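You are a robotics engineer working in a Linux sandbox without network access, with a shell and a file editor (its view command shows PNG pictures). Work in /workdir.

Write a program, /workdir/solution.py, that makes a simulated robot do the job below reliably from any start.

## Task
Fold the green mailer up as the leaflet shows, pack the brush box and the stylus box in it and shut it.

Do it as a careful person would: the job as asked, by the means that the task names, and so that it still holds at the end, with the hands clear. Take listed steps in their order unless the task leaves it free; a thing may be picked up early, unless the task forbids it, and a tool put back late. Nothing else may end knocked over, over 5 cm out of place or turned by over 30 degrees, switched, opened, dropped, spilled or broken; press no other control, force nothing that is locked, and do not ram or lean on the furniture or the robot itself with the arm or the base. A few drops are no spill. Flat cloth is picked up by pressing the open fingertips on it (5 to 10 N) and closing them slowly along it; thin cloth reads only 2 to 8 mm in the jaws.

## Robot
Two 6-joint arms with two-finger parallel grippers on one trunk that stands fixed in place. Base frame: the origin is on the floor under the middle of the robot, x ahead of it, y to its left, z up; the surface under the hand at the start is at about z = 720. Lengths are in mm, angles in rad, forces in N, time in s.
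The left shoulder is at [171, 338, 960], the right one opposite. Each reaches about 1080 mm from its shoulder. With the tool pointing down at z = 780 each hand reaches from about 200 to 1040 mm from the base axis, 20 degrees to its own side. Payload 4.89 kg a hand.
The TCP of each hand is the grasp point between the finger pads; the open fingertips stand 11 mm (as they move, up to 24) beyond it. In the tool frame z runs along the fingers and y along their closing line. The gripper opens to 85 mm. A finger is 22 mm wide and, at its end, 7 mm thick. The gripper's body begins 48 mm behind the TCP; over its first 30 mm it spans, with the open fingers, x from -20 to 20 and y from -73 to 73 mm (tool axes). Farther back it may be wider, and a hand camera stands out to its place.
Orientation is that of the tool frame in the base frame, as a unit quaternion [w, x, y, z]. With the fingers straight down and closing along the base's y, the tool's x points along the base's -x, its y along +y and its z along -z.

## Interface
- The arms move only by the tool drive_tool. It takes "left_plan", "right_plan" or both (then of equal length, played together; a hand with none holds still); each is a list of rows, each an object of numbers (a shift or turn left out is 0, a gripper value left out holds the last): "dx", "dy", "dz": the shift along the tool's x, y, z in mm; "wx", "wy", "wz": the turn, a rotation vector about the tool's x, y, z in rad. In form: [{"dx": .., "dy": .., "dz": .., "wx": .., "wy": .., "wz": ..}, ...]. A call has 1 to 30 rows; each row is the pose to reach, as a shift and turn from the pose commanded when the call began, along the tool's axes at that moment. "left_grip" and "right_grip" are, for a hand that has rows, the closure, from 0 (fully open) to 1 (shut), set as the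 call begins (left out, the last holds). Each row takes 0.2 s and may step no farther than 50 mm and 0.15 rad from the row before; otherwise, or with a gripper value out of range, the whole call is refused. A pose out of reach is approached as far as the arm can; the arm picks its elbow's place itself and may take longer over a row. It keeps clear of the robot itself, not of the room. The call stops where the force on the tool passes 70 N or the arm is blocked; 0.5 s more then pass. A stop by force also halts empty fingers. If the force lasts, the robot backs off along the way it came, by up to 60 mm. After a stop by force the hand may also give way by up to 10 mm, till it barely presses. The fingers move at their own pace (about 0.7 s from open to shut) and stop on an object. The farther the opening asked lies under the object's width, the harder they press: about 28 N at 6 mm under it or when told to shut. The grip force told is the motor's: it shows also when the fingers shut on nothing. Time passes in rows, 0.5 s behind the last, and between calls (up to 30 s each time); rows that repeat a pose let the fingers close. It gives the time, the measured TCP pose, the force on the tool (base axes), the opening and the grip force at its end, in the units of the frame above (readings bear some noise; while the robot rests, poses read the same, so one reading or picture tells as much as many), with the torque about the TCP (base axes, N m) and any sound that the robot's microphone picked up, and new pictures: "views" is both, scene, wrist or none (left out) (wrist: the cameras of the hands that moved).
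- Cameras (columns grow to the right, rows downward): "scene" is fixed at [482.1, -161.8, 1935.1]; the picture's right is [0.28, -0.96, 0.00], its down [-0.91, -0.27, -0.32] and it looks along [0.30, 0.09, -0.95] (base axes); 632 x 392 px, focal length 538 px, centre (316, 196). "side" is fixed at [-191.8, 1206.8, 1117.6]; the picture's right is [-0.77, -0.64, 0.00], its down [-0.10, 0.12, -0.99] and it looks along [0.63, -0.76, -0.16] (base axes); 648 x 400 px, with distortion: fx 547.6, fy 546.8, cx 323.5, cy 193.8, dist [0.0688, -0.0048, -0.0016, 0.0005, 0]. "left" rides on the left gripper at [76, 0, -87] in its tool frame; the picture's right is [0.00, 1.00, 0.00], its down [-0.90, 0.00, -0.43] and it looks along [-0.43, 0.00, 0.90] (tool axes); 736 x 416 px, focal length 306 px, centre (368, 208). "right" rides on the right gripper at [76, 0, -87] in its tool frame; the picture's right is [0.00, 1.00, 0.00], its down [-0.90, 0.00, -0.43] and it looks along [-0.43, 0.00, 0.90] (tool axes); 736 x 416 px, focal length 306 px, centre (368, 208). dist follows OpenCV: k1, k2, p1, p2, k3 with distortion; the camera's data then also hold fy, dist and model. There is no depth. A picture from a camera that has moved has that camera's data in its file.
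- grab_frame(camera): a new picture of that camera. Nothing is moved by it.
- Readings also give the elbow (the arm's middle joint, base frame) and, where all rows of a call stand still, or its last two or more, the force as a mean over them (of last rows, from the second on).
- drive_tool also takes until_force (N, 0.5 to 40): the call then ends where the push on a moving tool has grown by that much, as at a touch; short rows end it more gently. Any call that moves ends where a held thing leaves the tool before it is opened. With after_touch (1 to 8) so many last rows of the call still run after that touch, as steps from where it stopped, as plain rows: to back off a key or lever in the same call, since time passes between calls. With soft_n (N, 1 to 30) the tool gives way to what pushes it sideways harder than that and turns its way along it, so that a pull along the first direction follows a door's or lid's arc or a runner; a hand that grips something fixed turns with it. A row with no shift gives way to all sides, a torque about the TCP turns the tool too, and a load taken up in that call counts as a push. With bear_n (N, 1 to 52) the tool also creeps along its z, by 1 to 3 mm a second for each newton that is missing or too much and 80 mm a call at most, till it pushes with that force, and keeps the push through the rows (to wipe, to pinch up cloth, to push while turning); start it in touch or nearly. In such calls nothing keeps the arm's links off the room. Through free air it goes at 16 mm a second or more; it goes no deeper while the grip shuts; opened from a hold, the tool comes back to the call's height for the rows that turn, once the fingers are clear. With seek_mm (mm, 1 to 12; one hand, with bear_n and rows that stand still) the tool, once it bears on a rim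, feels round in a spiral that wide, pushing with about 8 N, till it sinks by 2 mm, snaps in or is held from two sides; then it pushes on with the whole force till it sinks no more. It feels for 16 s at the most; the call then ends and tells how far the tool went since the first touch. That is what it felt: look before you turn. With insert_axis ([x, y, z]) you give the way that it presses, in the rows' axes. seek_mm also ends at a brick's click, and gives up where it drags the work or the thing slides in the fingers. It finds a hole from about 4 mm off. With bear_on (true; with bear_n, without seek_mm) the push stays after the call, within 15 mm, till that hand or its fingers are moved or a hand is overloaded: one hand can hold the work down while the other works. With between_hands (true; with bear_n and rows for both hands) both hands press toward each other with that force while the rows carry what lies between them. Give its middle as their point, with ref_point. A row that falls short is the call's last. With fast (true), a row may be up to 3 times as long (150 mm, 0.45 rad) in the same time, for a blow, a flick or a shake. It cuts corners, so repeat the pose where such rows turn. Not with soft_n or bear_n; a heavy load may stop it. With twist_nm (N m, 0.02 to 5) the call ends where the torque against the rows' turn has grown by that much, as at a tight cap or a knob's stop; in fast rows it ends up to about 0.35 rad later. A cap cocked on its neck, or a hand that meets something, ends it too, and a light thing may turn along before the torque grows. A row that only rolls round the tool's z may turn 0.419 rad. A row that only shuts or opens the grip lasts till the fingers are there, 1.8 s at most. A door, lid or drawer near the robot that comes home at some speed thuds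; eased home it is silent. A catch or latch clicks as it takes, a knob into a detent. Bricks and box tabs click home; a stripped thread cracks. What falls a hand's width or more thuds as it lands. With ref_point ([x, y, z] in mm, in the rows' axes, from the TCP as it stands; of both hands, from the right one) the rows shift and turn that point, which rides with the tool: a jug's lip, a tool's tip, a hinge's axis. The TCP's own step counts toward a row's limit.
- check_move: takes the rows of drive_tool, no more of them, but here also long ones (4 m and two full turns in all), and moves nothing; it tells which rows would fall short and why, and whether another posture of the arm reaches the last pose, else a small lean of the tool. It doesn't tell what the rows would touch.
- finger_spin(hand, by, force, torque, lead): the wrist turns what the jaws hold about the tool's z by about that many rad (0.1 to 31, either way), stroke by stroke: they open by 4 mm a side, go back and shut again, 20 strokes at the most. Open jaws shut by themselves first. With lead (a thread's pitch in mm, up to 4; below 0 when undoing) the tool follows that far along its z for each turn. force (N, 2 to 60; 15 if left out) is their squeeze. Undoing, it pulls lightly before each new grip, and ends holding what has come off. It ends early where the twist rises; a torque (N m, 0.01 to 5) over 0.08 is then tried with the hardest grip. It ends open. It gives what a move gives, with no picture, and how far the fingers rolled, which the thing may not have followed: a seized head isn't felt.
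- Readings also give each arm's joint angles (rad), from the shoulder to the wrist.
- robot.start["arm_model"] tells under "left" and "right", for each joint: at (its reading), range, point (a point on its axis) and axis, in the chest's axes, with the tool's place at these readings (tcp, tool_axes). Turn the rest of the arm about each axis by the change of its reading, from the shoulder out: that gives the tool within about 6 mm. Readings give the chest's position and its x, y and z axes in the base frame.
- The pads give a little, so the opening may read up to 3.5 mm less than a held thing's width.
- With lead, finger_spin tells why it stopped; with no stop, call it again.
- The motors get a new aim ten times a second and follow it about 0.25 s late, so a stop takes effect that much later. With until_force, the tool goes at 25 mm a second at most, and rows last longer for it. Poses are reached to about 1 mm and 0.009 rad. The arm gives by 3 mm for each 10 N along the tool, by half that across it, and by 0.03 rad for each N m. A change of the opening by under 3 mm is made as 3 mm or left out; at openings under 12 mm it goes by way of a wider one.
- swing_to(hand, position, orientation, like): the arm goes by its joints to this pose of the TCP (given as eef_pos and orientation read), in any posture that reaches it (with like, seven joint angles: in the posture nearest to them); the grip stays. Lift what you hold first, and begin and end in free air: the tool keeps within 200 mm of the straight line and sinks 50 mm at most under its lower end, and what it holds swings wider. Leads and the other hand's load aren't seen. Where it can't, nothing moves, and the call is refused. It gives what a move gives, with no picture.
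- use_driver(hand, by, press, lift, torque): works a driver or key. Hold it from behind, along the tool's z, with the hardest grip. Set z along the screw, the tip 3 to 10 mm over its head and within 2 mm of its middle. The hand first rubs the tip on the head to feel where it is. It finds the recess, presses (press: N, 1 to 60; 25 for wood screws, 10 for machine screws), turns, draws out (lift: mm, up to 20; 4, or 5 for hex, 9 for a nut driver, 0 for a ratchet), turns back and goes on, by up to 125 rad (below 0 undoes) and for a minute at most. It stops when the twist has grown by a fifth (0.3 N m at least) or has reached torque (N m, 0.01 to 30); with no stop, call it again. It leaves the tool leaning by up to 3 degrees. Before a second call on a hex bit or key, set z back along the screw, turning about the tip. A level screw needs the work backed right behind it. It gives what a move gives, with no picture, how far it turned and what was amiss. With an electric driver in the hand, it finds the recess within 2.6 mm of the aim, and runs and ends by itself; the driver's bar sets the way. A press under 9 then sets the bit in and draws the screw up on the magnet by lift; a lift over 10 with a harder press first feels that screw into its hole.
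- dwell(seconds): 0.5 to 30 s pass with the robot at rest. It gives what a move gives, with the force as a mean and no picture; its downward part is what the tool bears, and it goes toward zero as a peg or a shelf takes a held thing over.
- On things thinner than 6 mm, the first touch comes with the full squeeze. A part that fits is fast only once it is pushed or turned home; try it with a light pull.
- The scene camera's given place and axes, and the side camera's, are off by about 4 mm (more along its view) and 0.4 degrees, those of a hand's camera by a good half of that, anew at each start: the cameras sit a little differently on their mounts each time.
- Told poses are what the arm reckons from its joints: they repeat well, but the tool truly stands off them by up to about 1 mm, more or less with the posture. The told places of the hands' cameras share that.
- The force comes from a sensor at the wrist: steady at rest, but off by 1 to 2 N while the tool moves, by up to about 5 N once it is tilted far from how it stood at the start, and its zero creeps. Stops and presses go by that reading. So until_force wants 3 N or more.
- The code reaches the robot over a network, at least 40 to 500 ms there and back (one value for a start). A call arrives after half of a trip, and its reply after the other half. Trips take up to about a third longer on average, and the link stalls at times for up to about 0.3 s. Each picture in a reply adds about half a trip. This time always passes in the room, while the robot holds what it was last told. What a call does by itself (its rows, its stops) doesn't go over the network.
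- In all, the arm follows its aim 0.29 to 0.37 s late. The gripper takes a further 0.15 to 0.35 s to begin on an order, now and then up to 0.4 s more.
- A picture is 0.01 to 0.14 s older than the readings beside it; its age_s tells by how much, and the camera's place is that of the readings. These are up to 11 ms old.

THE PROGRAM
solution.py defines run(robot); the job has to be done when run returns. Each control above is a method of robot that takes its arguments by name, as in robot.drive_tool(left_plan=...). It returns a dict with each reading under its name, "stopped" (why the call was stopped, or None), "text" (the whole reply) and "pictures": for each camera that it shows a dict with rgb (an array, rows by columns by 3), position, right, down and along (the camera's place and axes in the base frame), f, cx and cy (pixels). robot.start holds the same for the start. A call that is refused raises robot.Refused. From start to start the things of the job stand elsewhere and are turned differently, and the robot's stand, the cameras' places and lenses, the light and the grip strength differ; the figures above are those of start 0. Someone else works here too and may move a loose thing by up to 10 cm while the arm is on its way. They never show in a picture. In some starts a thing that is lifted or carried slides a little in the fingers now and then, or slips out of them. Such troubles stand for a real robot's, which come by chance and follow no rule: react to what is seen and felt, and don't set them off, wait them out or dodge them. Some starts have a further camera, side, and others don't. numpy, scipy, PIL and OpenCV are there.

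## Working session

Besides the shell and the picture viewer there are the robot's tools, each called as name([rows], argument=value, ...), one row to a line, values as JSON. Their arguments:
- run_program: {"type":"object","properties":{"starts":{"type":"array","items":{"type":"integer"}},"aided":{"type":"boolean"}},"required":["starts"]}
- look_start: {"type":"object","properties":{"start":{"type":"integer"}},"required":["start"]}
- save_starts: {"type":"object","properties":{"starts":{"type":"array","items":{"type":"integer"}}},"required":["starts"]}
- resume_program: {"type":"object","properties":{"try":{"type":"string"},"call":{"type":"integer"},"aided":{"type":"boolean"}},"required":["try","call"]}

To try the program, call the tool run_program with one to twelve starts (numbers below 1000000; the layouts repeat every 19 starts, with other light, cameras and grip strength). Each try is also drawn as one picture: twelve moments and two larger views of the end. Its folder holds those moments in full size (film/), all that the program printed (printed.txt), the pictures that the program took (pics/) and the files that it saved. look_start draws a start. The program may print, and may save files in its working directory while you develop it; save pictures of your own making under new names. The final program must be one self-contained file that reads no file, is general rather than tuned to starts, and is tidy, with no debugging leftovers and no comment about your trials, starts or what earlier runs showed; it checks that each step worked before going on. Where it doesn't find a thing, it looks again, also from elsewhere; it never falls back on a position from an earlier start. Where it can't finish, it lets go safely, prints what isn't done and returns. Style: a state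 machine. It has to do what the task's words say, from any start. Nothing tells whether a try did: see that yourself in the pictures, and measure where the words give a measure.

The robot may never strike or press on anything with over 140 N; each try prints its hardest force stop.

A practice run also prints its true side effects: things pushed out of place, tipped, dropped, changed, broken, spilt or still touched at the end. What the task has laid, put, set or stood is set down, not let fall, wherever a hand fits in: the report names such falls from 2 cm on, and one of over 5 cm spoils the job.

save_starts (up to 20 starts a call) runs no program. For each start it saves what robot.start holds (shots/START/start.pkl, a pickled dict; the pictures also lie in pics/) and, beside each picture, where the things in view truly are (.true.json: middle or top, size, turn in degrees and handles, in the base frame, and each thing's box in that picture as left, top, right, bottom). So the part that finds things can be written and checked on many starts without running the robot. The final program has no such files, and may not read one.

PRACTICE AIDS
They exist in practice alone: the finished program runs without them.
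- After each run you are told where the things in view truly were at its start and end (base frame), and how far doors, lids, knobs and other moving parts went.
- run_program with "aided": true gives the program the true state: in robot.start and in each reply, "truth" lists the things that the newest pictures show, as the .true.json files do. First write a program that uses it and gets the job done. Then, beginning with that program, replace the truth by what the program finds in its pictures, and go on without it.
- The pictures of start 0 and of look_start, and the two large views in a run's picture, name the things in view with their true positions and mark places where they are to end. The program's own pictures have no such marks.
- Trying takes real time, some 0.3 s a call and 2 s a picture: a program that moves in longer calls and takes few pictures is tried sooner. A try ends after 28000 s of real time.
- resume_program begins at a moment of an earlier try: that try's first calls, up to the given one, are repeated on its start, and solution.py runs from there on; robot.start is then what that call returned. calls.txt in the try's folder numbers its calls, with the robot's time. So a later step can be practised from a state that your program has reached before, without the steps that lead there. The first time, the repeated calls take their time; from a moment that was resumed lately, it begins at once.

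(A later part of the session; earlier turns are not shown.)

```bash
cd /workdir/dev; ls -la; cat mk.sh; wc -l *.py; cat core.py model.py
```

```text
total 108
drwxr-xr-x 2 agent agent  4096 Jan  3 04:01 .
drwxr-xr-x 9 agent agent  4096 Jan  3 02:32 ..
-rw-r--r-- 1 agent agent  3178 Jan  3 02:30 arm.py
-rw-r--r-- 1 agent agent  3298 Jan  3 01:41 core.py
-rw-r--r-- 1 agent agent  2063 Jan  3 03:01 dbg.py
-rw-r--r-- 1 agent agent  3560 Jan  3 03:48 dry.py
-rw-r--r-- 1 agent agent  1580 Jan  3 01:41 e1.py
-rw-r--r-- 1 agent agent   863 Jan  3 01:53 e2.py
-rw-r--r-- 1 agent agent   216 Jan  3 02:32 e3.py
-rw-r--r-- 1 agent agent   755 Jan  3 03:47 e4.py
-rw-r--r-- 1 agent agent   742 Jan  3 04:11 e5.py
-rw-r--r-- 1 agent agent  3968 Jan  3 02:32 fake.py
-rw-r--r-- 1 agent agent  6741 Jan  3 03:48 fold.py
-rw-r--r-- 1 agent agent  2451 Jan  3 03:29 hand.py
-rw-r--r-- 1 agent agent  6971 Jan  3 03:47 job.py
-rw-r--r-- 1 agent agent   139 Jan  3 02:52 ld.py
-rwxr-xr-x 1 agent agent   166 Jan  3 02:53 mk.sh
-rw-r--r-- 1 agent agent  2736 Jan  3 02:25 model.py
-rw-r--r-- 1 agent agent  1071 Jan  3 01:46 mont.py
-rw-r--r-- 1 agent agent  6285 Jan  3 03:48 paths.py
-rw-r--r-- 1 agent agent 10038 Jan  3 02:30 see.py
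-rw-r--r-- 1 agent agent  2235 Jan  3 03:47 st7.py
#!/bin/sh
cd /workdir/dev; cat core.py model.py see.py arm.py hand.py paths.py job.py fold.py dbg.py st7.py $1 > ../solution.py; python3 -m py_compile ../solution.py
   63 arm.py
  100 core.py
   32 dbg.py
   65 dry.py
   23 e1.py
   18 e2.py
    8 e3.py
   24 e4.py
   15 e5.py
   70 fake.py
  140 fold.py
   73 hand.py
  133 job.py
    2 ld.py
   58 model.py
   18 mont.py
  137 paths.py
  191 see.py
   38 st7.py
 1208 total
import math
import numpy as np
import cv2
from scipy.spatial.transform import Rotation

HANDS = ("left", "right")
UP = np.array([0.0, 0.0, 1.0])
KEYS = ("dx", "dy", "dz", "wx", "wy", "wz")


def unit(v):
    v = np.asarray(v, float)
    return v / np.linalg.norm(v)


def pose(position=(0, 0, 0), axes=None):
    t = np.eye(4)
    t[:3, 3] = position
    if axes is not None:
        t[:3, :3] = axes
    return t


def axes_of(z, x):
    z = unit(z)
    x = unit(np.asarray(x, float) - z * np.dot(x, z))
    return np.column_stack([x, np.cross(z, x), z])


def turn(axis, degrees, about=(0, 0, 0)):
    r = Rotation.from_rotvec(unit(axis) * math.radians(degrees)).as_matrix()
    about = np.asarray(about, float)
    return pose(about - r @ about, r)


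def shift(x=0.0, y=0.0, z=0.0):
    return pose((x, y, z))


def apply(t, points):
    return np.asarray(points, float) @ t[:3, :3].T + t[:3, 3]


def rotvec(a, b):
    return Rotation.from_matrix(a[:3, :3].T @ b[:3, :3]).as_rotvec()


def blend(a, b, s):
    r = a[:3, :3] @ Rotation.from_rotvec(rotvec(a, b) * s).as_matrix()
    return pose(a[:3, 3] + s * (b[:3, 3] - a[:3, 3]), r)


class Rig:
    def __init__(self, robot):
        self.robot = robot
        self.last = robot.start
        self.aim = {h: self.measured(h) for h in HANDS}

    def measured(self, hand):
        w, x, y, z = self.last[hand + "_orientation"]
        return pose(self.last[hand + "_eef_pos"], Rotation.from_quat([x, y, z, w]).as_matrix())

    def force(self, hand):
        return np.array(self.last[hand + "_wrist_force"], float)

    def gap(self, hand):
        return self.last[hand + "_finger_gap"]

    def sync(self, *hands):
        for h in hands or HANDS:
            self.aim[h] = self.measured(h)

    def move(self, left=None, right=None, step=40.0, swing=0.13, rest=0, **options):
        ways = {h: w for h, w in zip(HANDS, (left, right)) if w is not None}
        ways = {h: [self.aim[h]] + ([w] if isinstance(w, np.ndarray) else list(w)) for h, w in ways.items()}
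        rows = {h: [] for h in ways}
        for k in range(1, max(map(len, ways.values()))):
            legs = {h: (w[min(k - 1, len(w) - 1)], w[min(k, len(w) - 1)]) for h, w in ways.items()}
            n = max(max(np.linalg.norm(b[:3, 3] - a[:3, 3]) / step, np.linalg.norm(rotvec(a, b)) / swing) for a, b in legs.values())
            n = max(1, math.ceil(n - 1e-6))
            for h, (a, b) in legs.items():
                rows[h] += [blend(a, b, (i + 1) / n) for i in range(n)]
        for h in rows:
            rows[h] += [rows[h][-1]] * rest
        count = len(next(iter(rows.values())))
        views = options.pop("views", None)
        for first in range(0, count, 30):
            call = dict(options)
            if views and first + 30 >= count:
                call["views"] = views
            for h in rows:
                a = self.aim[h]
                call[h + "_plan"] = [dict(zip(KEYS, map(float, [*(a[:3, :3].T @ (b[:3, 3] - a[:3, 3])), *rotvec(a, b)]))) for b in rows[h][first:first + 30]]
            self.last = self.robot.drive_tool(**call)
            if self.last["stopped"]:
                self.sync(*rows)
                break
            for h in rows:
                self.aim[h] = rows[h][first:first + 30][-1]
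        return self.last


# ---------------------------------------------------------------- the mailer
# Its frame: origin under the middle of the floor, x along the long side, y toward the lid, z up.

CARD = 2.7
MID = CARD / 2
WALL_Y, WALL_H = 51.5, 58.1
EAR_X, SIDE_X, TOP_X, INNER_X, END_X = 84.8, 88.2, 146.3, 153.1, 209.8
LID_Y, TUCK_Y, END_Y, WING_X = 109.6, 209.1, 260.5, 77.0
SIDES = {"left": -1, "right": 1}


def mirrored(half):
    return half + [(-x, y) for x, y in reversed(half)]


def build_panels():
    """name -> (parent, a point on the crease, the crease's axis, outline in the flat blank)"""
    notch = [(0, -98.6), (5.5, -100.1), (9.5, -104.1), (11, -LID_Y)]
    panels = {
        "floor": (None, None, None, mirrored([(SIDE_X, -WALL_Y), (SIDE_X, WALL_Y)])),
        "front": ("floor", (0, -WALL_Y), (-1, 0), mirrored(notch + [(86, -LID_Y), (86, -WALL_Y)])[:-1]),
        "back": ("floor", (0, WALL_Y), (1, 0), mirrored([(86, WALL_Y), (86, LID_Y)])),
        "lid": ("back", (0, LID_Y), (1, 0), mirrored([(78.4, LID_Y), (78.4, TUCK_Y)])),
        "tuck": ("lid", (0, TUCK_Y), (1, 0), mirrored([(74, TUCK_Y), (74, 240), (72.4, 248), (68, 254.5), (61.5, 259), (53.5, END_Y)])),
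    }
    ear = [(EAR_X, 54.3), (129, 54.3), (133, 58.3), (133, 92), (108, 106), (EAR_X, 107.2)]
    wing = [(WING_X, 111.5), (88, 113.3), (99, 119), (110, 129.5), (120, 142.5), (127.3, 155), (127.3, 185.5), (WING_X, 203)]
    for side, s in SIDES.items():
        def flip(points, t=1):
            return [(s * x, t * y) for x, y in points]
        axis = (0, -s)
        panels.update({
            side + " front ear": ("front", (s * EAR_X, 0), axis, flip(ear, -1)),
            side + " back ear": ("back", (s * EAR_X, 0), axis, flip(ear)),
            side + " outer": ("floor", (s * SIDE_X, 0), axis, flip([(SIDE_X, -52.8), (147.7, -52.8), (147.7, 52.8), (SIDE_X, 52.8)])),
            side + " top": (side + " outer", (s * TOP_X, 0), axis, flip([(TOP_X, -49.3), (INNER_X, -49.3), (INNER_X, 49.3), (TOP_X, 49.3)])),
            side + " inner": (side + " top", (s * INNER_X, 0), axis, flip([(INNER_X, -49.2), (END_X, -46), (END_X, 46), (INNER_X, 49.2)])),
            side + " wing": ("lid", (s * WING_X, 0), axis, flip(wing)),
        })
    return panels


PANELS = build_panels()


def panel_poses(angles):
    """Where each panel's flat outline goes at these fold angles (degrees; left out is flat)."""
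    poses = {}
    for name, (parent, point, axis, _) in PANELS.items():
        poses[name] = np.eye(4) if parent is None else poses[parent] @ turn((*axis, 0), angles.get(name, 0.0), (*point, MID))
    return poses


def outline(name, z=MID):
    flat = np.array(PANELS[name][3], float)
    return np.column_stack([flat, np.full(len(flat), z)])
```

```bash
cd /workdir/dev; cat see.py arm.py hand.py
```

```text
# ---------------------------------------------------------------- seeing

def project(view, points):
    d = np.asarray(points, float) - view["position"]
    depth = np.maximum(d @ view["along"], 1.0)
    return np.stack([view["cx"] - 0.5 + view["f"] * (d @ view["right"]) / depth,
                     view["cy"] - 0.5 + view["f"] * (d @ view["down"]) / depth], -1)


def sample(image, pixels):
    """The image at a table of pixel places; not a number outside of it."""
    return cv2.remap(image.astype(np.float32), pixels.astype(np.float32), None, cv2.INTER_LINEAR, borderValue=(np.nan,) * 4)


def greenness(rgb):
    """About 1 on the green card, 0 on wood and on the card's cut edges."""
    r, g, b = np.moveaxis(cv2.GaussianBlur(rgb.astype(np.float32), (0, 0), 0.7), -1, 0)
    total = r + g + b + 20
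    hue = (g - r) / total
    card = (hue > 0.04) & ((g - b) / total > 0.04)
    wood = (hue < -0.035) & ((r - b) / total > 0.11)
    high = np.median(hue[card]) if card.sum() > 200 else 0.15
    low = np.median(hue[wood]) if wood.sum() > 200 else -0.12
    level = np.clip((hue - low) / (high - low), 0, 1.1)
    return np.where((g - b) / total < 0.015, np.minimum(level, 0.4), level)


def edge_samples(spacing=5.0):
    """Points along every panel's outline: panel, place, outward normal, whether the card is cut there."""
    rows = []
    for index, name in enumerate(PANELS):
        flat = np.array(PANELS[name][3], float)
        others = [np.array(p[3], np.float32) for n, p in PANELS.items() if n != name]
        sense = np.sign(cv2.contourArea(flat.astype(np.float32), True))
        for a, b in zip(flat, np.roll(flat, -1, 0)):
            length = np.linalg.norm(b - a)
            normal = sense * np.array([b[1] - a[1], a[0] - b[0]]) / length
            count = max(1, round(length / spacing))
            for s in (np.arange(count) + 0.5) / count:
                p = a + s * (b - a)
                cut = all(cv2.pointPolygonTest(o, tuple(p + 0.7 * normal), False) < 0 for o in others)
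                rows.append([index, *p, *normal, cut])
    rows = np.array(rows)
    return rows[:, 0].astype(int), rows[:, 1:3], rows[:, 3:5], rows[:, 5] > 0


def panel_masks():
    masks = []
    for name in PANELS:
        mask = np.zeros((1200, 1200), np.uint8)
        cv2.fillPoly(mask, [np.round(outline(name)[:, :2] * 2 + 600).astype(np.int32)], 1)
        masks.append(mask > 0)
    return masks


EDGE_PANEL, EDGE_POINT, EDGE_NORMAL, EDGE_CUT = edge_samples()
PANEL_MASKS = panel_masks()


def floor_pose(state):
    return shift(state["x"], state["y"], state["z"]) @ turn(UP, state["yaw"])


def placed_panels(state):
    floor = floor_pose(state)
    return np.array([floor @ t for t in panel_poses(state).values()])


def first_hit(panels, eye, points, skip=None):
    """How far before each point (mm) the line of sight first meets a panel; -inf where it meets none."""
    rays = points - eye
    length = np.linalg.norm(rays, axis=1)
    ahead = np.full(len(points), -np.inf)
    for index, (t, mask) in enumerate(zip(panels, PANEL_MASKS)):
        origin, way = (eye - t[:3, 3]) @ t[:3, :3], rays @ t[:3, :3]
        s = (MID - origin[2]) / np.where(abs(way[:, 2]) < 1e-6, 1e-6, way[:, 2])
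        cell = np.clip((origin[:2] + s[:, None] * way[:, :2]) * 2 + 600.5, 0, 1199).astype(int)
        hit = mask[cell[:, 1], cell[:, 0]] & (s > 0)
        if skip is not None:
            hit &= skip != index
        ahead = np.where(hit, np.maximum(ahead, (1 - s) * length), ahead)
    return ahead


def corrected(view, state):
    """The view with its camera's mounting error, as far as the state knows it, taken out."""
    error = np.array([state.get((view["camera"], i), 0.0) for i in range(6)])
    axes = np.column_stack([view["right"], view["down"], view["along"]])
    turned = axes @ Rotation.from_rotvec(np.radians(error[3:])).as_matrix()
    return dict(view, position=view["position"] + axes @ error[:3], right=turned[:, 0], down=turned[:, 1], along=turned[:, 2])


def edge_places(panels, chosen, faces):
    t = panels[EDGE_PANEL[chosen]]
    return np.einsum("nij,nj->ni", t[:, :3, :3], np.column_stack([EDGE_POINT[chosen], faces])) + t[:, :3, 3]


def match_edges(view, state, reach):
    """Pairs the model's edges that should show in a view with the nearest drop of green, within reach mm."""
    view, panels = corrected(view, state), placed_panels(state)
    t, eye = panels[EDGE_PANEL], view["position"]
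    faces = np.where(np.einsum("ni,ni->n", eye - t[:, :3, 3], t[:, :3, 2]) > MID, CARD, 0.0)
    points = edge_places(panels, slice(None), faces)
    outward = np.einsum("nij,nj->ni", t[:, :3, :2], EDGE_NORMAL)
    pixels = project(view, points)
    along = project(view, points + np.cross(t[:, :3, 2], outward)) - pixels
    out = project(view, points + outward) - pixels
    normals = along[:, ::-1] * (1, -1) / (np.linalg.norm(along, axis=1, keepdims=True) + 1e-9)
    normals *= np.sign(np.einsum("ni,ni->n", normals, out))[:, None]
    scale = view["f"] / np.maximum((points - eye) @ view["along"], 1.0)
    beyond = points + (normals[:, :1] * view["right"] + normals[:, 1:] * view["down"]) * (1.5 + 2 / scale[:, None])
    rim = np.einsum("ni,ni->n", project(view, edge_places(panels, slice(None), CARD - faces)) - pixels, normals)
    shows = (first_hit(panels, eye, beyond) == -np.inf) | (EDGE_CUT & (rim > 1.6))
    shows &= first_hit(panels, eye, points - outward, EDGE_PANEL) < 2.0
    shows &= first_hit(panels, eye, beyond, EDGE_PANEL) < 3.0
    shows &= np.einsum("ni,ni->n", out, normals) > 0.12 * scale
    shows &= np.isfinite(sample(view["green"], pixels[None])[0])
    chosen = np.flatnonzero(shows)
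    if not len(chosen):
        return None
    pixels, normals, scale = pixels[chosen], normals[chosen], scale[chosen]
    limit = np.maximum(reach * scale, 2.0)
    steps = np.arange(-math.ceil(min(limit.max(), 40)) - 2, math.ceil(min(limit.max(), 40)) + 2.1, 0.5)
    profile = sample(view["green"], pixels[:, None] + steps[None, :, None] * normals[:, None])
    drop = np.nan_to_num(profile[:, :-4] - profile[:, 4:]) * (np.nan_to_num(np.fmax(profile[:, :-4], np.roll(profile, 2, 1)[:, :-4])) > 0.7)
    steps = steps[2:-2]
    best = np.argmax(drop * np.clip(1.3 - 0.6 * (steps / limit[:, None]) ** 2, 0, 1) * (abs(steps) <= limit[:, None]), 1)
    near = np.clip(best[:, None] + np.arange(-2, 3), 0, len(steps) - 1)
    weights = np.maximum(np.take_along_axis(drop, near, 1), 1e-3) ** 3
    offset = (steps[near] * weights).sum(1) / weights.sum(1)
    found = weights[:, 2] > 0.16 ** 3
    return dict(expected=chosen, chosen=chosen[found], faces=faces[chosen][found], normals=normals[found],
                pixels=(pixels + offset[:, None] * normals)[found], scale=scale[found])


def fit(views, state, free, reaches=(10, 6, 4, 2.5, 2, 2)):
    """Moves the free values (name -> how far each may be off) till the model's edges lie on those seen.

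    Returns the new state and, for each panel, how many of its edge points should show and how many agree."""
    state, names = dict(state), list(free)
    start = np.array([state.get(n, 0.0) for n in names])
    spread = np.array([free[n] for n in names], float)

    def misses(values, pairs):
        trial = {**state, **dict(zip(names, values))}
        panels = placed_panels(trial)
        return np.concatenate([np.einsum("ni,ni->n", project(corrected(v, trial), edge_places(panels, m["chosen"], m["faces"])) - m["pixels"], m["normals"])
                               for v, m in pairs] + [np.zeros(0)])

    values = start.copy()
    for reach in reaches:
        pairs = [(v, m) for v in views if (m := match_edges(v, state, reach))]
        scale = np.concatenate([m["scale"] for _, m in pairs] + [np.zeros(0)])
        miss = misses(values, pairs)
        slopes = np.column_stack([(misses(values + 0.05 * e, pairs) - miss) / 0.05 for e in np.eye(len(names))])
        change = np.zeros(len(names))
        for _ in range(4):
            weight = 0.3 / (1 + ((miss + slopes @ change) / np.maximum(0.3 * reach * scale, 0.7)) ** 2)
            change = -np.linalg.solve(slopes.T @ (slopes * weight[:, None]) + np.diag(spread ** -2),
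                                      slopes.T @ (miss * weight) + (values - start) * spread ** -2)
        values += change
        state.update(zip(names, map(float, values)))
    agree = abs(misses(values, pairs)) < np.maximum(1.5 * scale, 1.0)
    expected = np.bincount(np.concatenate([EDGE_PANEL[m["expected"]] for _, m in pairs] + [np.zeros(0, int)]), minlength=len(PANELS))
    agreed = np.bincount(np.concatenate([EDGE_PANEL[m["chosen"]] for _, m in pairs] + [np.zeros(0, int)])[agree], minlength=len(PANELS))
    return state, dict(zip(PANELS, zip(expected.tolist(), agreed.tolist())))


def agreement(tally, names=PANELS):
    return sum(tally[n][1] for n in names) / max(sum(tally[n][0] for n in names), 1)


def search_blank(views, table):
    """The flat blank's rough pose, by trying every turn of its shape on a plan of the table."""
    cell, x0, y0 = 5.0, 250.0, -650.0
    x, y = np.meshgrid(np.arange(x0, 1350, cell), np.arange(y0, 650, cell))
    plane = np.stack([x, y, np.full_like(x, table + CARD)], -1)
    plan = np.clip(sum(np.nan_to_num(np.clip(4 * (sample(v["green"], project(v, plane)) - 0.5), -1, 1)) for v in views), -1, 1)
    best = (-1, None)
    for yaw in range(-180, 180, 4):
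        shape = np.zeros((121, 121), np.uint8)
        for name in PANELS:
            cv2.fillPoly(shape, [np.round((apply(turn(UP, yaw), outline(name))[:, :2] / cell + 60) * 16).astype(np.int32)], 1, shift=4)
        pattern = 2.0 * shape - cv2.dilate(shape, np.ones((9, 9), np.uint8))
        score = cv2.filter2D(plan, -1, pattern.astype(np.float32), borderType=cv2.BORDER_CONSTANT) / abs(pattern).sum()
        row, column = np.unravel_index(score.argmax(), score.shape)
        if score[row, column] > best[0]:
            best = (float(score[row, column]), dict(x=x0 + cell * column, y=y0 + cell * row, z=table, yaw=float(yaw)))
    return best


# ---------------------------------------------------------------- the arms

def tip_length(gap):
    """How far the fingertips stand beyond the TCP."""
    return 24.2 - 0.92 * (57.15 - math.sqrt(57.15 ** 2 - (gap / 2 - 5) ** 2))


def gripper_parts(gap):
    """The gripper as the corners of convex parts, in the tool frame."""
    tip, pad = tip_length(gap), gap / 2
    knuckle = (63 + 10 * gap / 85, -66 - 24 * gap / 85)

    def block(x, corners, x0=0.0):
        return np.array([(x0 + s * x, y, z) for s in (-1, 1) for y, z in corners], float)

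    def drum(radius, near, far):
        return np.array([(radius * math.cos(a), radius * math.sin(a), z) for a in np.arange(16) * math.pi / 8 for z in (near, far)])

    finger = [block(11, [(pad, tip), (pad + 6.5, tip), (pad + 6.5, tip - 38), (pad, tip - 38)]),
              block(8.5, [(pad + 6, tip - 7.5), (pad + 12.5, tip - 7.5), (pad + 13, tip - 40), (pad + 6, tip - 40)]),
              block(13.5, [(pad + 1, tip - 38), (pad + 14, tip - 38), (pad + 30, tip - 53), (pad + 25, tip - 62), (pad + 1, tip - 52)]),
              block(7, [(pad + 18, tip - 50), (pad + 30, tip - 50), knuckle, (40, -95), (25, -80)]),
              block(20, [(pad + 2, tip - 44), (pad + 14, tip - 48), (20, -90), (6, -85)])]
    return finger + [p * (1, -1, 1) for p in finger] + [
        block(16, [(-28, -49), (28, -49), (43, -85), (38, -106), (-38, -106), (-43, -85)]),
        drum(38, -103, -200), drum(52, -195, -295),
        block(12, [(-18, -84), (18, -84), (18, -124), (-18, -124)], -47),
        block(19, [(-16, -85), (16, -85), (16, -118), (-16, -118)], 82),
        block(17, [(-8, -103), (8, -103), (8, -128), (-8, -128)], 52)]


class Arm:
    """One arm's kinematics."""

    def __init__(self, model, chest):
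        self.at, self.range = np.array(model["at"]), np.array(model["range"])
        self.joints = [i for i, axis in enumerate(model["axis"]) if any(axis)]
        self.axes, self.points = np.array(model["axis"]), np.array(model["point"]) + chest
        self.tool = pose(np.array(model["tcp"]) + chest, np.array(model["tool_axes"]).T)

    def forward(self, q):
        t, axes, points = np.eye(4), [], []
        for i in self.joints:
            axes.append(t[:3, :3] @ self.axes[i])
            points.append(apply(t, self.points[i]))
            t = t @ turn(self.axes[i], math.degrees(q[i] - self.at[i]), self.points[i])
        return t @ self.tool, np.array(axes), np.array(points)

    def inverse(self, goal, q):
        """The joint angles for a pose, reached from q without a change of posture; None where there are none."""
        q = np.array(q, float)
        for _ in range(40):
            t, axes, points = self.forward(q)
            miss = np.r_[(goal[:3, 3] - t[:3, 3]) / 300, t[:3, :3] @ rotvec(t, goal)]
            if np.linalg.norm(miss) < 2e-3:
                return q
            slopes = np.vstack([np.cross(axes, t[:3, 3] - points).T / 300, axes.T])
            change = np.linalg.solve(slopes.T @ slopes + 1e-3 * np.eye(6), slopes.T @ miss)
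            q[self.joints] += change * min(1.0, 0.4 / abs(change).max())
            q = np.clip(q, *self.range.T)
        return None


# ---------------------------------------------------------------- hand poses

OUTWARD = {"left": 90.0, "right": -90.0}
SOFTNESS = 0.37


def heading(degrees):
    return np.array([math.cos(math.radians(degrees)), math.sin(math.radians(degrees)), 0.0])


def bearing(v):
    return math.degrees(math.atan2(v[1], v[0]))


def wrap(degrees, middle=0.0):
    return (degrees - middle + 180) % 360 - 180 + middle


def stance(camera, lean=0.0, toward=0.0):
    """Fingers down with the camera on that bearing, then the hand leaned over toward a bearing."""
    return turn(heading(toward + 90), lean)[:3, :3] @ axes_of(-UP, heading(camera))


def tip_at(point, axes, gap=0.0, spot=(0.0, 0.0)):
    """The tool pose that has a spot (tool x, y) of the fingertips' end plane at a point."""
    return pose(np.asarray(point, float) - axes @ (*spot, tip_length(gap)), axes)


def tip_of(t, gap=0.0):
    return apply(t, (0, 0, tip_length(gap)))


def standing(x, y, height, axes):
    """Shut fingers over a place, their lowest corner at that height."""
    return tip_at((x, y, height + 11 * abs(axes[2, 0]) + 6.5 * abs(axes[2, 1])), axes)


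def touching(point, normal, axes):
    """Shut fingertips against a face, in front of a point of it."""
    pads, backs = gripper_parts(0)[:2]
    corners = np.vstack([p[p[:, 2] > tip_length(0) - 8] * (1, s, 1) for p in (pads, backs) for s in (-1, 1)]) - (0, 0, tip_length(0))
    return tip_at(point - normal * (corners @ axes.T @ normal).min(), axes)


def closure(gap):
    return float(np.clip(1 - gap / 85, 0, 1))


def pressed(t, newtons):
    """The command that bears straight down with that force, from a pose that just touches."""
    return raised(t, -SOFTNESS * newtons)


def raised(t, height):
    return shift(z=height) @ t


def passage(hand, a, b):
    """Poses from a to b that roll the wrist the way round that its joint allows."""
    def split(t):
        tilt = np.cross(-UP, t[:3, 2])
        tilt *= math.acos(np.clip(-t[2, 2], -1, 1)) / max(np.linalg.norm(tilt), 1e-9)
        camera = bearing(Rotation.from_rotvec(-tilt).apply(t[:3, 0]))
        return np.r_[tip_of(t), tilt, wrap(camera, OUTWARD[hand] * 1.65)]

    ends = split(a), split(b)
    way = []
    for s in np.linspace(0, 1, 2 + int(abs(ends[1][6] - ends[0][6]) // 45))[1:]:
        v = ends[0] + s * (ends[1] - ends[0])
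        way.append(tip_at(v[:3], Rotation.from_rotvec(v[3:6]).as_matrix() @ stance(v[6])))
    return way
```

```bash
cd /workdir/dev; cat paths.py job.py
```

```text
# ---------------------------------------------------------------- fingertip paths, in the mailer's frame

BACK_X, FRONT_X = -20.0, 28.0
FLAP_GAP = 72.0
LEADING = (-11, 0)


def on_panel(name, angles, x, y, z=0.0):
    """Where a point of the flat blank is at these fold angles; z is 0 on the outside and CARD on the inside."""
    return apply(panel_poses(angles)[name], (x, y, z))


def sweep(first, last, step=8.0):
    return np.linspace(first, last, 2 + int(abs(last - first) // step))


def ramp(share):
    """The left hand's stance behind the lid: leaning away from it, and sideways toward its own shoulder."""
    return turn((1, 0, 0), -45 * share)[:3, :3] @ stance(90, 30 * share, 180)


def lid_lift():
    """Shut fingers lift the tuck flap's edge by friction, get under it and slide down to the back wall."""
    way = [tip_at((BACK_X, END_Y, -0.5), ramp(0), spot=LEADING)]
    for angle in (1, 2, 4, 6, 9, 12, 15, 18, 21):
        share = np.clip((angle - 4) / 16, 0, 1)
        edge = on_panel("tuck", dict(back=angle, lid=0.8 * angle, tuck=0.33 * angle), BACK_X, END_Y, MID)
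        way.append(tip_at(edge, ramp(share), spot=LEADING) @ shift(z=1.8 + 14 * share))
    for angle, y, bend in ((30, 215, 15), (42, 175, 13), (55, 140, 10), (66, 118, 7)):
        way.append(tip_at(on_panel("lid", dict(back=angle, lid=bend), BACK_X, y), ramp(1), spot=LEADING))
    return way


def front_lift():
    """Shut fingers lift the front wall's edge by friction and get under it."""
    way = [tip_at((FRONT_X, -LID_Y, -0.5), stance(-90), spot=LEADING)]
    for angle in (4, 9, 15, 22, 30, 40, 50):
        share = np.clip((angle - 15) / 35, 0, 1)
        edge = on_panel("front", dict(front=angle), FRONT_X, -LID_Y, MID)
        way.append(tip_at(edge, stance(-90, 30 * share, -90), spot=LEADING) @ shift(z=1.8 + 9 * share))
    return way


def wall_push(name, angle, x=BACK_X):
    """The fingertips on the outside of the front or back wall, standing at that angle."""
    share = np.clip((170 - angle) / 48, 0, 1)
    if name == "back":
        return tip_at(on_panel(name, {name: angle}, x, WALL_Y + 47), ramp(share), spot=LEADING)
    return tip_at(on_panel(name, {name: angle}, x, -WALL_Y - 47), stance(-90, 5 + 30 * share, -90), spot=LEADING)


def flap_hold(side):
    """Open fingers standing on a flat side flap."""
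    s = SIDES[side]
    return tip_at((s * 172, 0, CARD), stance(90 - 90 * s, 15, 90 - 90 * s), FLAP_GAP, (11, 0))


def look_pose(hand):
    """High on the hand's own side, with the whole mailer in the camera's view."""
    outward = -90 + 75 * SIDES[hand]
    return tip_at(110 * heading(outward) + 290 * UP, stance(outward, 26, outward))


def slanted(s, outward, backward):
    """The camera toward the front, the hand leaning out to its side and then toward the back."""
    return turn((1, 0, 0), -backward)[:3, :3] @ stance(-90, outward, 90 - 90 * s)


def ear_push(side, wall, angles, angle):
    """The fingertips low on the outside of an ear that stands at that angle."""
    s, w, name = SIDES[side], (1 if wall == "back" else -1), "%s %s ear" % (side, wall)
    panel = panel_poses({**angles, name: angle})[name]
    if wall == "back":
        axes, height = slanted(s, np.interp(angle, (40, 90, 158), (45, 38, 16)), np.interp(angle, (0, 50, 90, 158), (2, -10, -26, -32))), 15
    else:
        axes, height = slanted(s, 15, np.interp(angle, (60, 130), (-10, 0))), 26
    t = touching(apply(panel, (s * (EAR_X + np.interp(angle, (30, 80), (41, 34))), w * (WALL_Y + height), 0)), -panel[:3, 2], axes)
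    return raised(t, max(0.0, 6 - tip_of(t)[2] + 11 * abs(axes[2, 0]) + 6.5 * abs(axes[2, 1])))


def wall_grip(hand):
    """The fingers on both faces of the upright front wall, on the hand's own side of the notch."""
    s = SIDES[hand]
    return tip_at((33 * s, -WALL_Y, 32), stance(90 - 90 * s, 25, 90 - 90 * s))


def side_angles(side, outer, top, inner):
    return {side + " outer": outer, side + " top": top, side + " inner": inner}


def flap_lift(side):
    """Shut fingers lift a side flap's edge by friction, get under it and stand the outer wall up."""
    s, outward = SIDES[side], 90 - 90 * SIDES[side]
    way = [tip_at((s * END_X, -28, -0.5), stance(outward), spot=LEADING)]
    for angle in (2, 4, 7, 11, 15, 20, 25):
        share = np.clip((angle - 7) / 18, 0, 1)
        edge = on_panel(side + " inner", side_angles(side, angle, 0.52 * angle, 0.47 * angle), s * END_X, -28, MID)
        way.append(tip_at(edge, stance(outward, 40 * share, outward), spot=LEADING) @ shift(z=1.8 + 12 * share))
    way.append(tip_at(on_panel(side + " inner", side_angles(side, 40, 10, 8), s * 175, -20), stance(outward, 42, outward), spot=LEADING))
    return way + [tip_at(on_panel(side + " outer", side_angles(side, a, 0, 0), s * (SIDE_X + 47), -10), stance(outward, 42, outward), spot=LEADING)
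                  for a in (55, 65, 75, 83, 89)]


ROLL_GAP, ROLL_Y = 50.0, -15.0


def roll_over(side):
    """The inner one of the open fingers curls the inner wall over, while the outer one comes down behind the outer wall."""
    s, way = SIDES[side], []
    for outer, bend, lean in ((32, 3, 35), (50, 5, 30), (70, 17, 20), (90, 33, 8), (90, 45, 0)):
        panel = panel_poses(side_angles(side, outer, bend, bend))[side + " inner"]
        back = apply(panel, (s * (INNER_X + 47), ROLL_Y, 0)) - panel[:3, 2] * (6.0 if lean else 0.0)
        axes = slanted(s, lean, -5)
        way.append(tip_at(back, axes, ROLL_GAP, (0, -np.sign(s * axes[0, 1]) * (ROLL_GAP / 2 + 6))))
    return way + [wall_pinch(side, ROLL_GAP, 30)]


def wall_pinch(side, gap, height):
    """The fingers astride a side wall, the outer one at its face."""
    s = SIDES[side]
    return tip_at((s * (SIDE_X + MID + min(3.5, (gap - 9.5) / 4) - gap / 2), ROLL_Y, height), slanted(s, 0, -5), gap)


def overhead(t):
    return raised(t, max(0.0, 245 - tip_of(t)[2]))


def behind(name, x=BACK_X):
    """Where the fingers come down clear of a wall that leans outward."""
    return shift(y=105) @ wall_push(name, 55) if name == "back" else shift(y=-40) @ wall_push(name, 35, x)


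def aside(side, t):
    """Out beside the ears and wings, where the fingers can rise freely."""
    return tip_at((SIDES[side] * 178, tip_of(t)[1], 40), slanted(SIDES[side], 15, -12))


# ---------------------------------------------------------------- the job

TABLE = 720.0
WORK_PLACE, WORK_YAW, TURNING_PLACE = (680.0, -20.0), -55.0, (715.0, -20.0)
CAGE_RANGE = 70.0


class Trouble(Exception):
    pass


class Job(Rig):
    def __init__(self, robot, model):
        super().__init__(robot)
        chest = np.array(robot.start["chest position"])
        self.arms = {h: Arm(model[h], chest) for h in HANDS}
        self.box = dict(x=0.0, y=0.0, z=TABLE, yaw=0.0)
        self.level = {h: None for h in HANDS}
        self.keep = 0.575

    def floor(self, hand=None):
        """The mailer's frame, at the height at which this hand feels the table."""
        return floor_pose(dict(self.box, z=self.level.get(hand) or self.box["z"]))

    def views(self, *cameras):
        """The newest pictures of these cameras, with the grippers blanked out."""
        found = []
        for camera in cameras:
            view = dict((self.last.get("pictures") or {}).get(camera) or self.robot.grab_frame(camera=camera)["pictures"][camera], camera=camera)
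            hidden = np.zeros(view["rgb"].shape[:2], np.uint8)
            for hand in HANDS:
                for part in gripper_parts(self.gap(hand))[:11 if hand == camera else None]:
                    corners = apply(self.measured(hand), part)
                    if ((corners - view["position"]) @ view["along"]).min() > 5:
                        cv2.fillConvexPoly(hidden, cv2.convexHull(project(view, corners).astype(np.int32)), 1)
            hidden = cv2.dilate(hidden, np.ones((7, 7), np.uint8)) > 0
            found.append(dict(view, hidden=hidden, green=np.where(hidden, np.nan, greenness(view["rgb"]))))
        return found

    def travel(self, left=None, right=None, **options):
        """Moves through free air by the given poses."""
        ways = {}
        for hand, goals in zip(HANDS, (left, right)):
            if goals is not None:
                goals = [self.aim[hand]] + ([goals] if isinstance(goals, np.ndarray) else list(goals))
                ways[hand] = [passage(hand, a, b) for a, b in zip(goals, goals[1:])]
        for legs in zip(*ways.values()):
            count = max(map(len, legs))
            for leg in legs:
                leg += [leg[-1]] * (count - len(leg))
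        return self.move(**{h: sum(legs, []) for h, legs in ways.items()}, step=45, swing=0.14, **options)

    def reaches(self, hand, t):
        q = self.arms[hand].inverse(t, self.last[hand + "_joint angles"])
        return q is not None and q[3] > 0.3

    def within_reach(self, hand, build):
        """build(lean, toward) with the least lean toward the shoulder that brings the pose within reach."""
        for lean in range(0, 50, 4):
            t = build(lean, bearing(self.arms[hand].points[0] - build(0, 0)[:3, 3]))
            if self.reaches(hand, t):
                return t
        raise Trouble("a place is out of the %s hand's reach" % hand)

    def touch_table(self, hand):
        """Lowers shut fingers till they touch, and notes the table's height."""
        self.move(**{hand: raised(self.aim[hand], -16)}, step=1.5, until_force=3)
        if not self.last["stopped"]:
            raise Trouble("the table was not felt")
        t = self.measured(hand)
        self.level[hand] = tip_of(t)[2] - 11 * abs(t[2, 0]) - 6.5 * abs(t[2, 1])

    # ------------------------------------------------------------ the flat blank

    def cage_pose(self, hand, frame, corner, play, height):
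        sx, sy = corner
        x, y, _ = apply(frame, (sx * (144 + play), sy * (59.3 + play), 0))
        camera = bearing(sx * frame[:3, 0])
        return self.within_reach(hand, lambda lean, toward: standing(x, y, (self.level[hand] or TABLE) + height, stance(camera, lean, toward)))

    def cage_plan(self, rest):
        """The opposite corners to push the blank by, and how far they let it turn."""
        options = []
        for corner in ((1, 1), (1, -1), (-1, 1), (-1, -1)):
            off = wrap(self.box["yaw"] + bearing((corner[0] * 144, corner[1] * 59.3)) - 90)
            if abs(off) <= CAGE_RANGE:
                swing = float(np.clip(rest, -CAGE_RANGE - off, CAGE_RANGE - off))
                last = swing == rest
                options.append((abs(swing) - 0.01 * last * max(abs(off), abs(off + swing)), corner, swing))
        _, corner, swing = max(options)
        return {"left": corner, "right": (-corner[0], -corner[1])}, swing

    def fit_blank(self, views, slack=15.0, reaches=(15, 10, 6, 4, 2.5, 2), cameras=()):
        free = dict(x=slack, y=slack, yaw=slack / 2)
        free.update({(c, i): 1.5 if i < 3 else 0.2 for c in cameras for i in range(6)})
        self.box, tally = fit(views, self.box, free, reaches)
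        return agreement(tally)

    def shift_blank(self):
        rest = wrap(WORK_YAW - self.box["yaw"])
        corners, swing = self.cage_plan(rest)
        self.travel(**{h: [raised(self.aim[h], max(0, 830 - tip_of(self.aim[h])[2])), self.cage_pose(h, self.floor(), corners[h], 8, 110)] for h in HANDS},
                    left_grip=1, right_grip=1, rest=1, views="wrist")
        print("hover", self.fit_blank(self.views(*HANDS)), self.box)
        frame = self.floor()
        self.move(**{h: self.cage_pose(h, frame, corners[h], 8, 8 if self.level[h] is None else 4) for h in HANDS})
        for hand in HANDS:
            if self.level[hand] is None:
                self.touch_table(hand)
        yaw, place = self.box["yaw"], np.array([self.box["x"], self.box["y"]])
        middle = np.array(TURNING_PLACE)
        frames = [shift(*(place + s * (middle - place))) @ turn(UP, yaw) for s in np.linspace(0, 1, 5)]
        frames += [shift(*middle) @ turn(UP, yaw + s * swing) for s in np.linspace(0, 1, 2 + int(abs(swing) // 6))[1:]]
        if swing == rest:
            frames.append(shift(*WORK_PLACE) @ turn(UP, WORK_YAW))
        self.move(**{h: [self.cage_pose(h, frame, corners[h], play, -0.3) for play in (8, 1.5)] for h in HANDS}, step=4)
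        show(self, "caged")
        self.move(**{h: [self.cage_pose(h, f, corners[h], 1.5, -0.3) for f in frames] for h in HANDS}, step=16, rest=1)
        show(self, "moved")
        self.box.update(x=frames[-1][0, 3], y=frames[-1][1, 3], yaw=wrap(yaw + swing))
        self.move(**{h: [self.cage_pose(h, frames[-1], corners[h], *p) for p in ((4, 3), (8, 110))] for h in HANDS})
        return swing == rest

    def calibrate(self):
        views = []
        for left, right in (((-60, 150, 100), (60, -110, -80)), ((-140, 20, 180), (140, 20, 0)), ((-100, -70, 250), (110, 130, 40))):
            self.travel(**{h: self.floor() @ tip_at((x, y, 120), stance(c)) for h, (x, y, c) in zip(HANDS, (left, right))}, rest=2, views="wrist")
            show(self, "cal")
            views += self.views(*HANDS)
        self.box["z"] = float(np.mean(list(self.level.values())))
        print("cal", self.fit_blank(views, cameras=HANDS, reaches=(10, 6, 4, 3, 2, 2, 1.5)), self.box)
```

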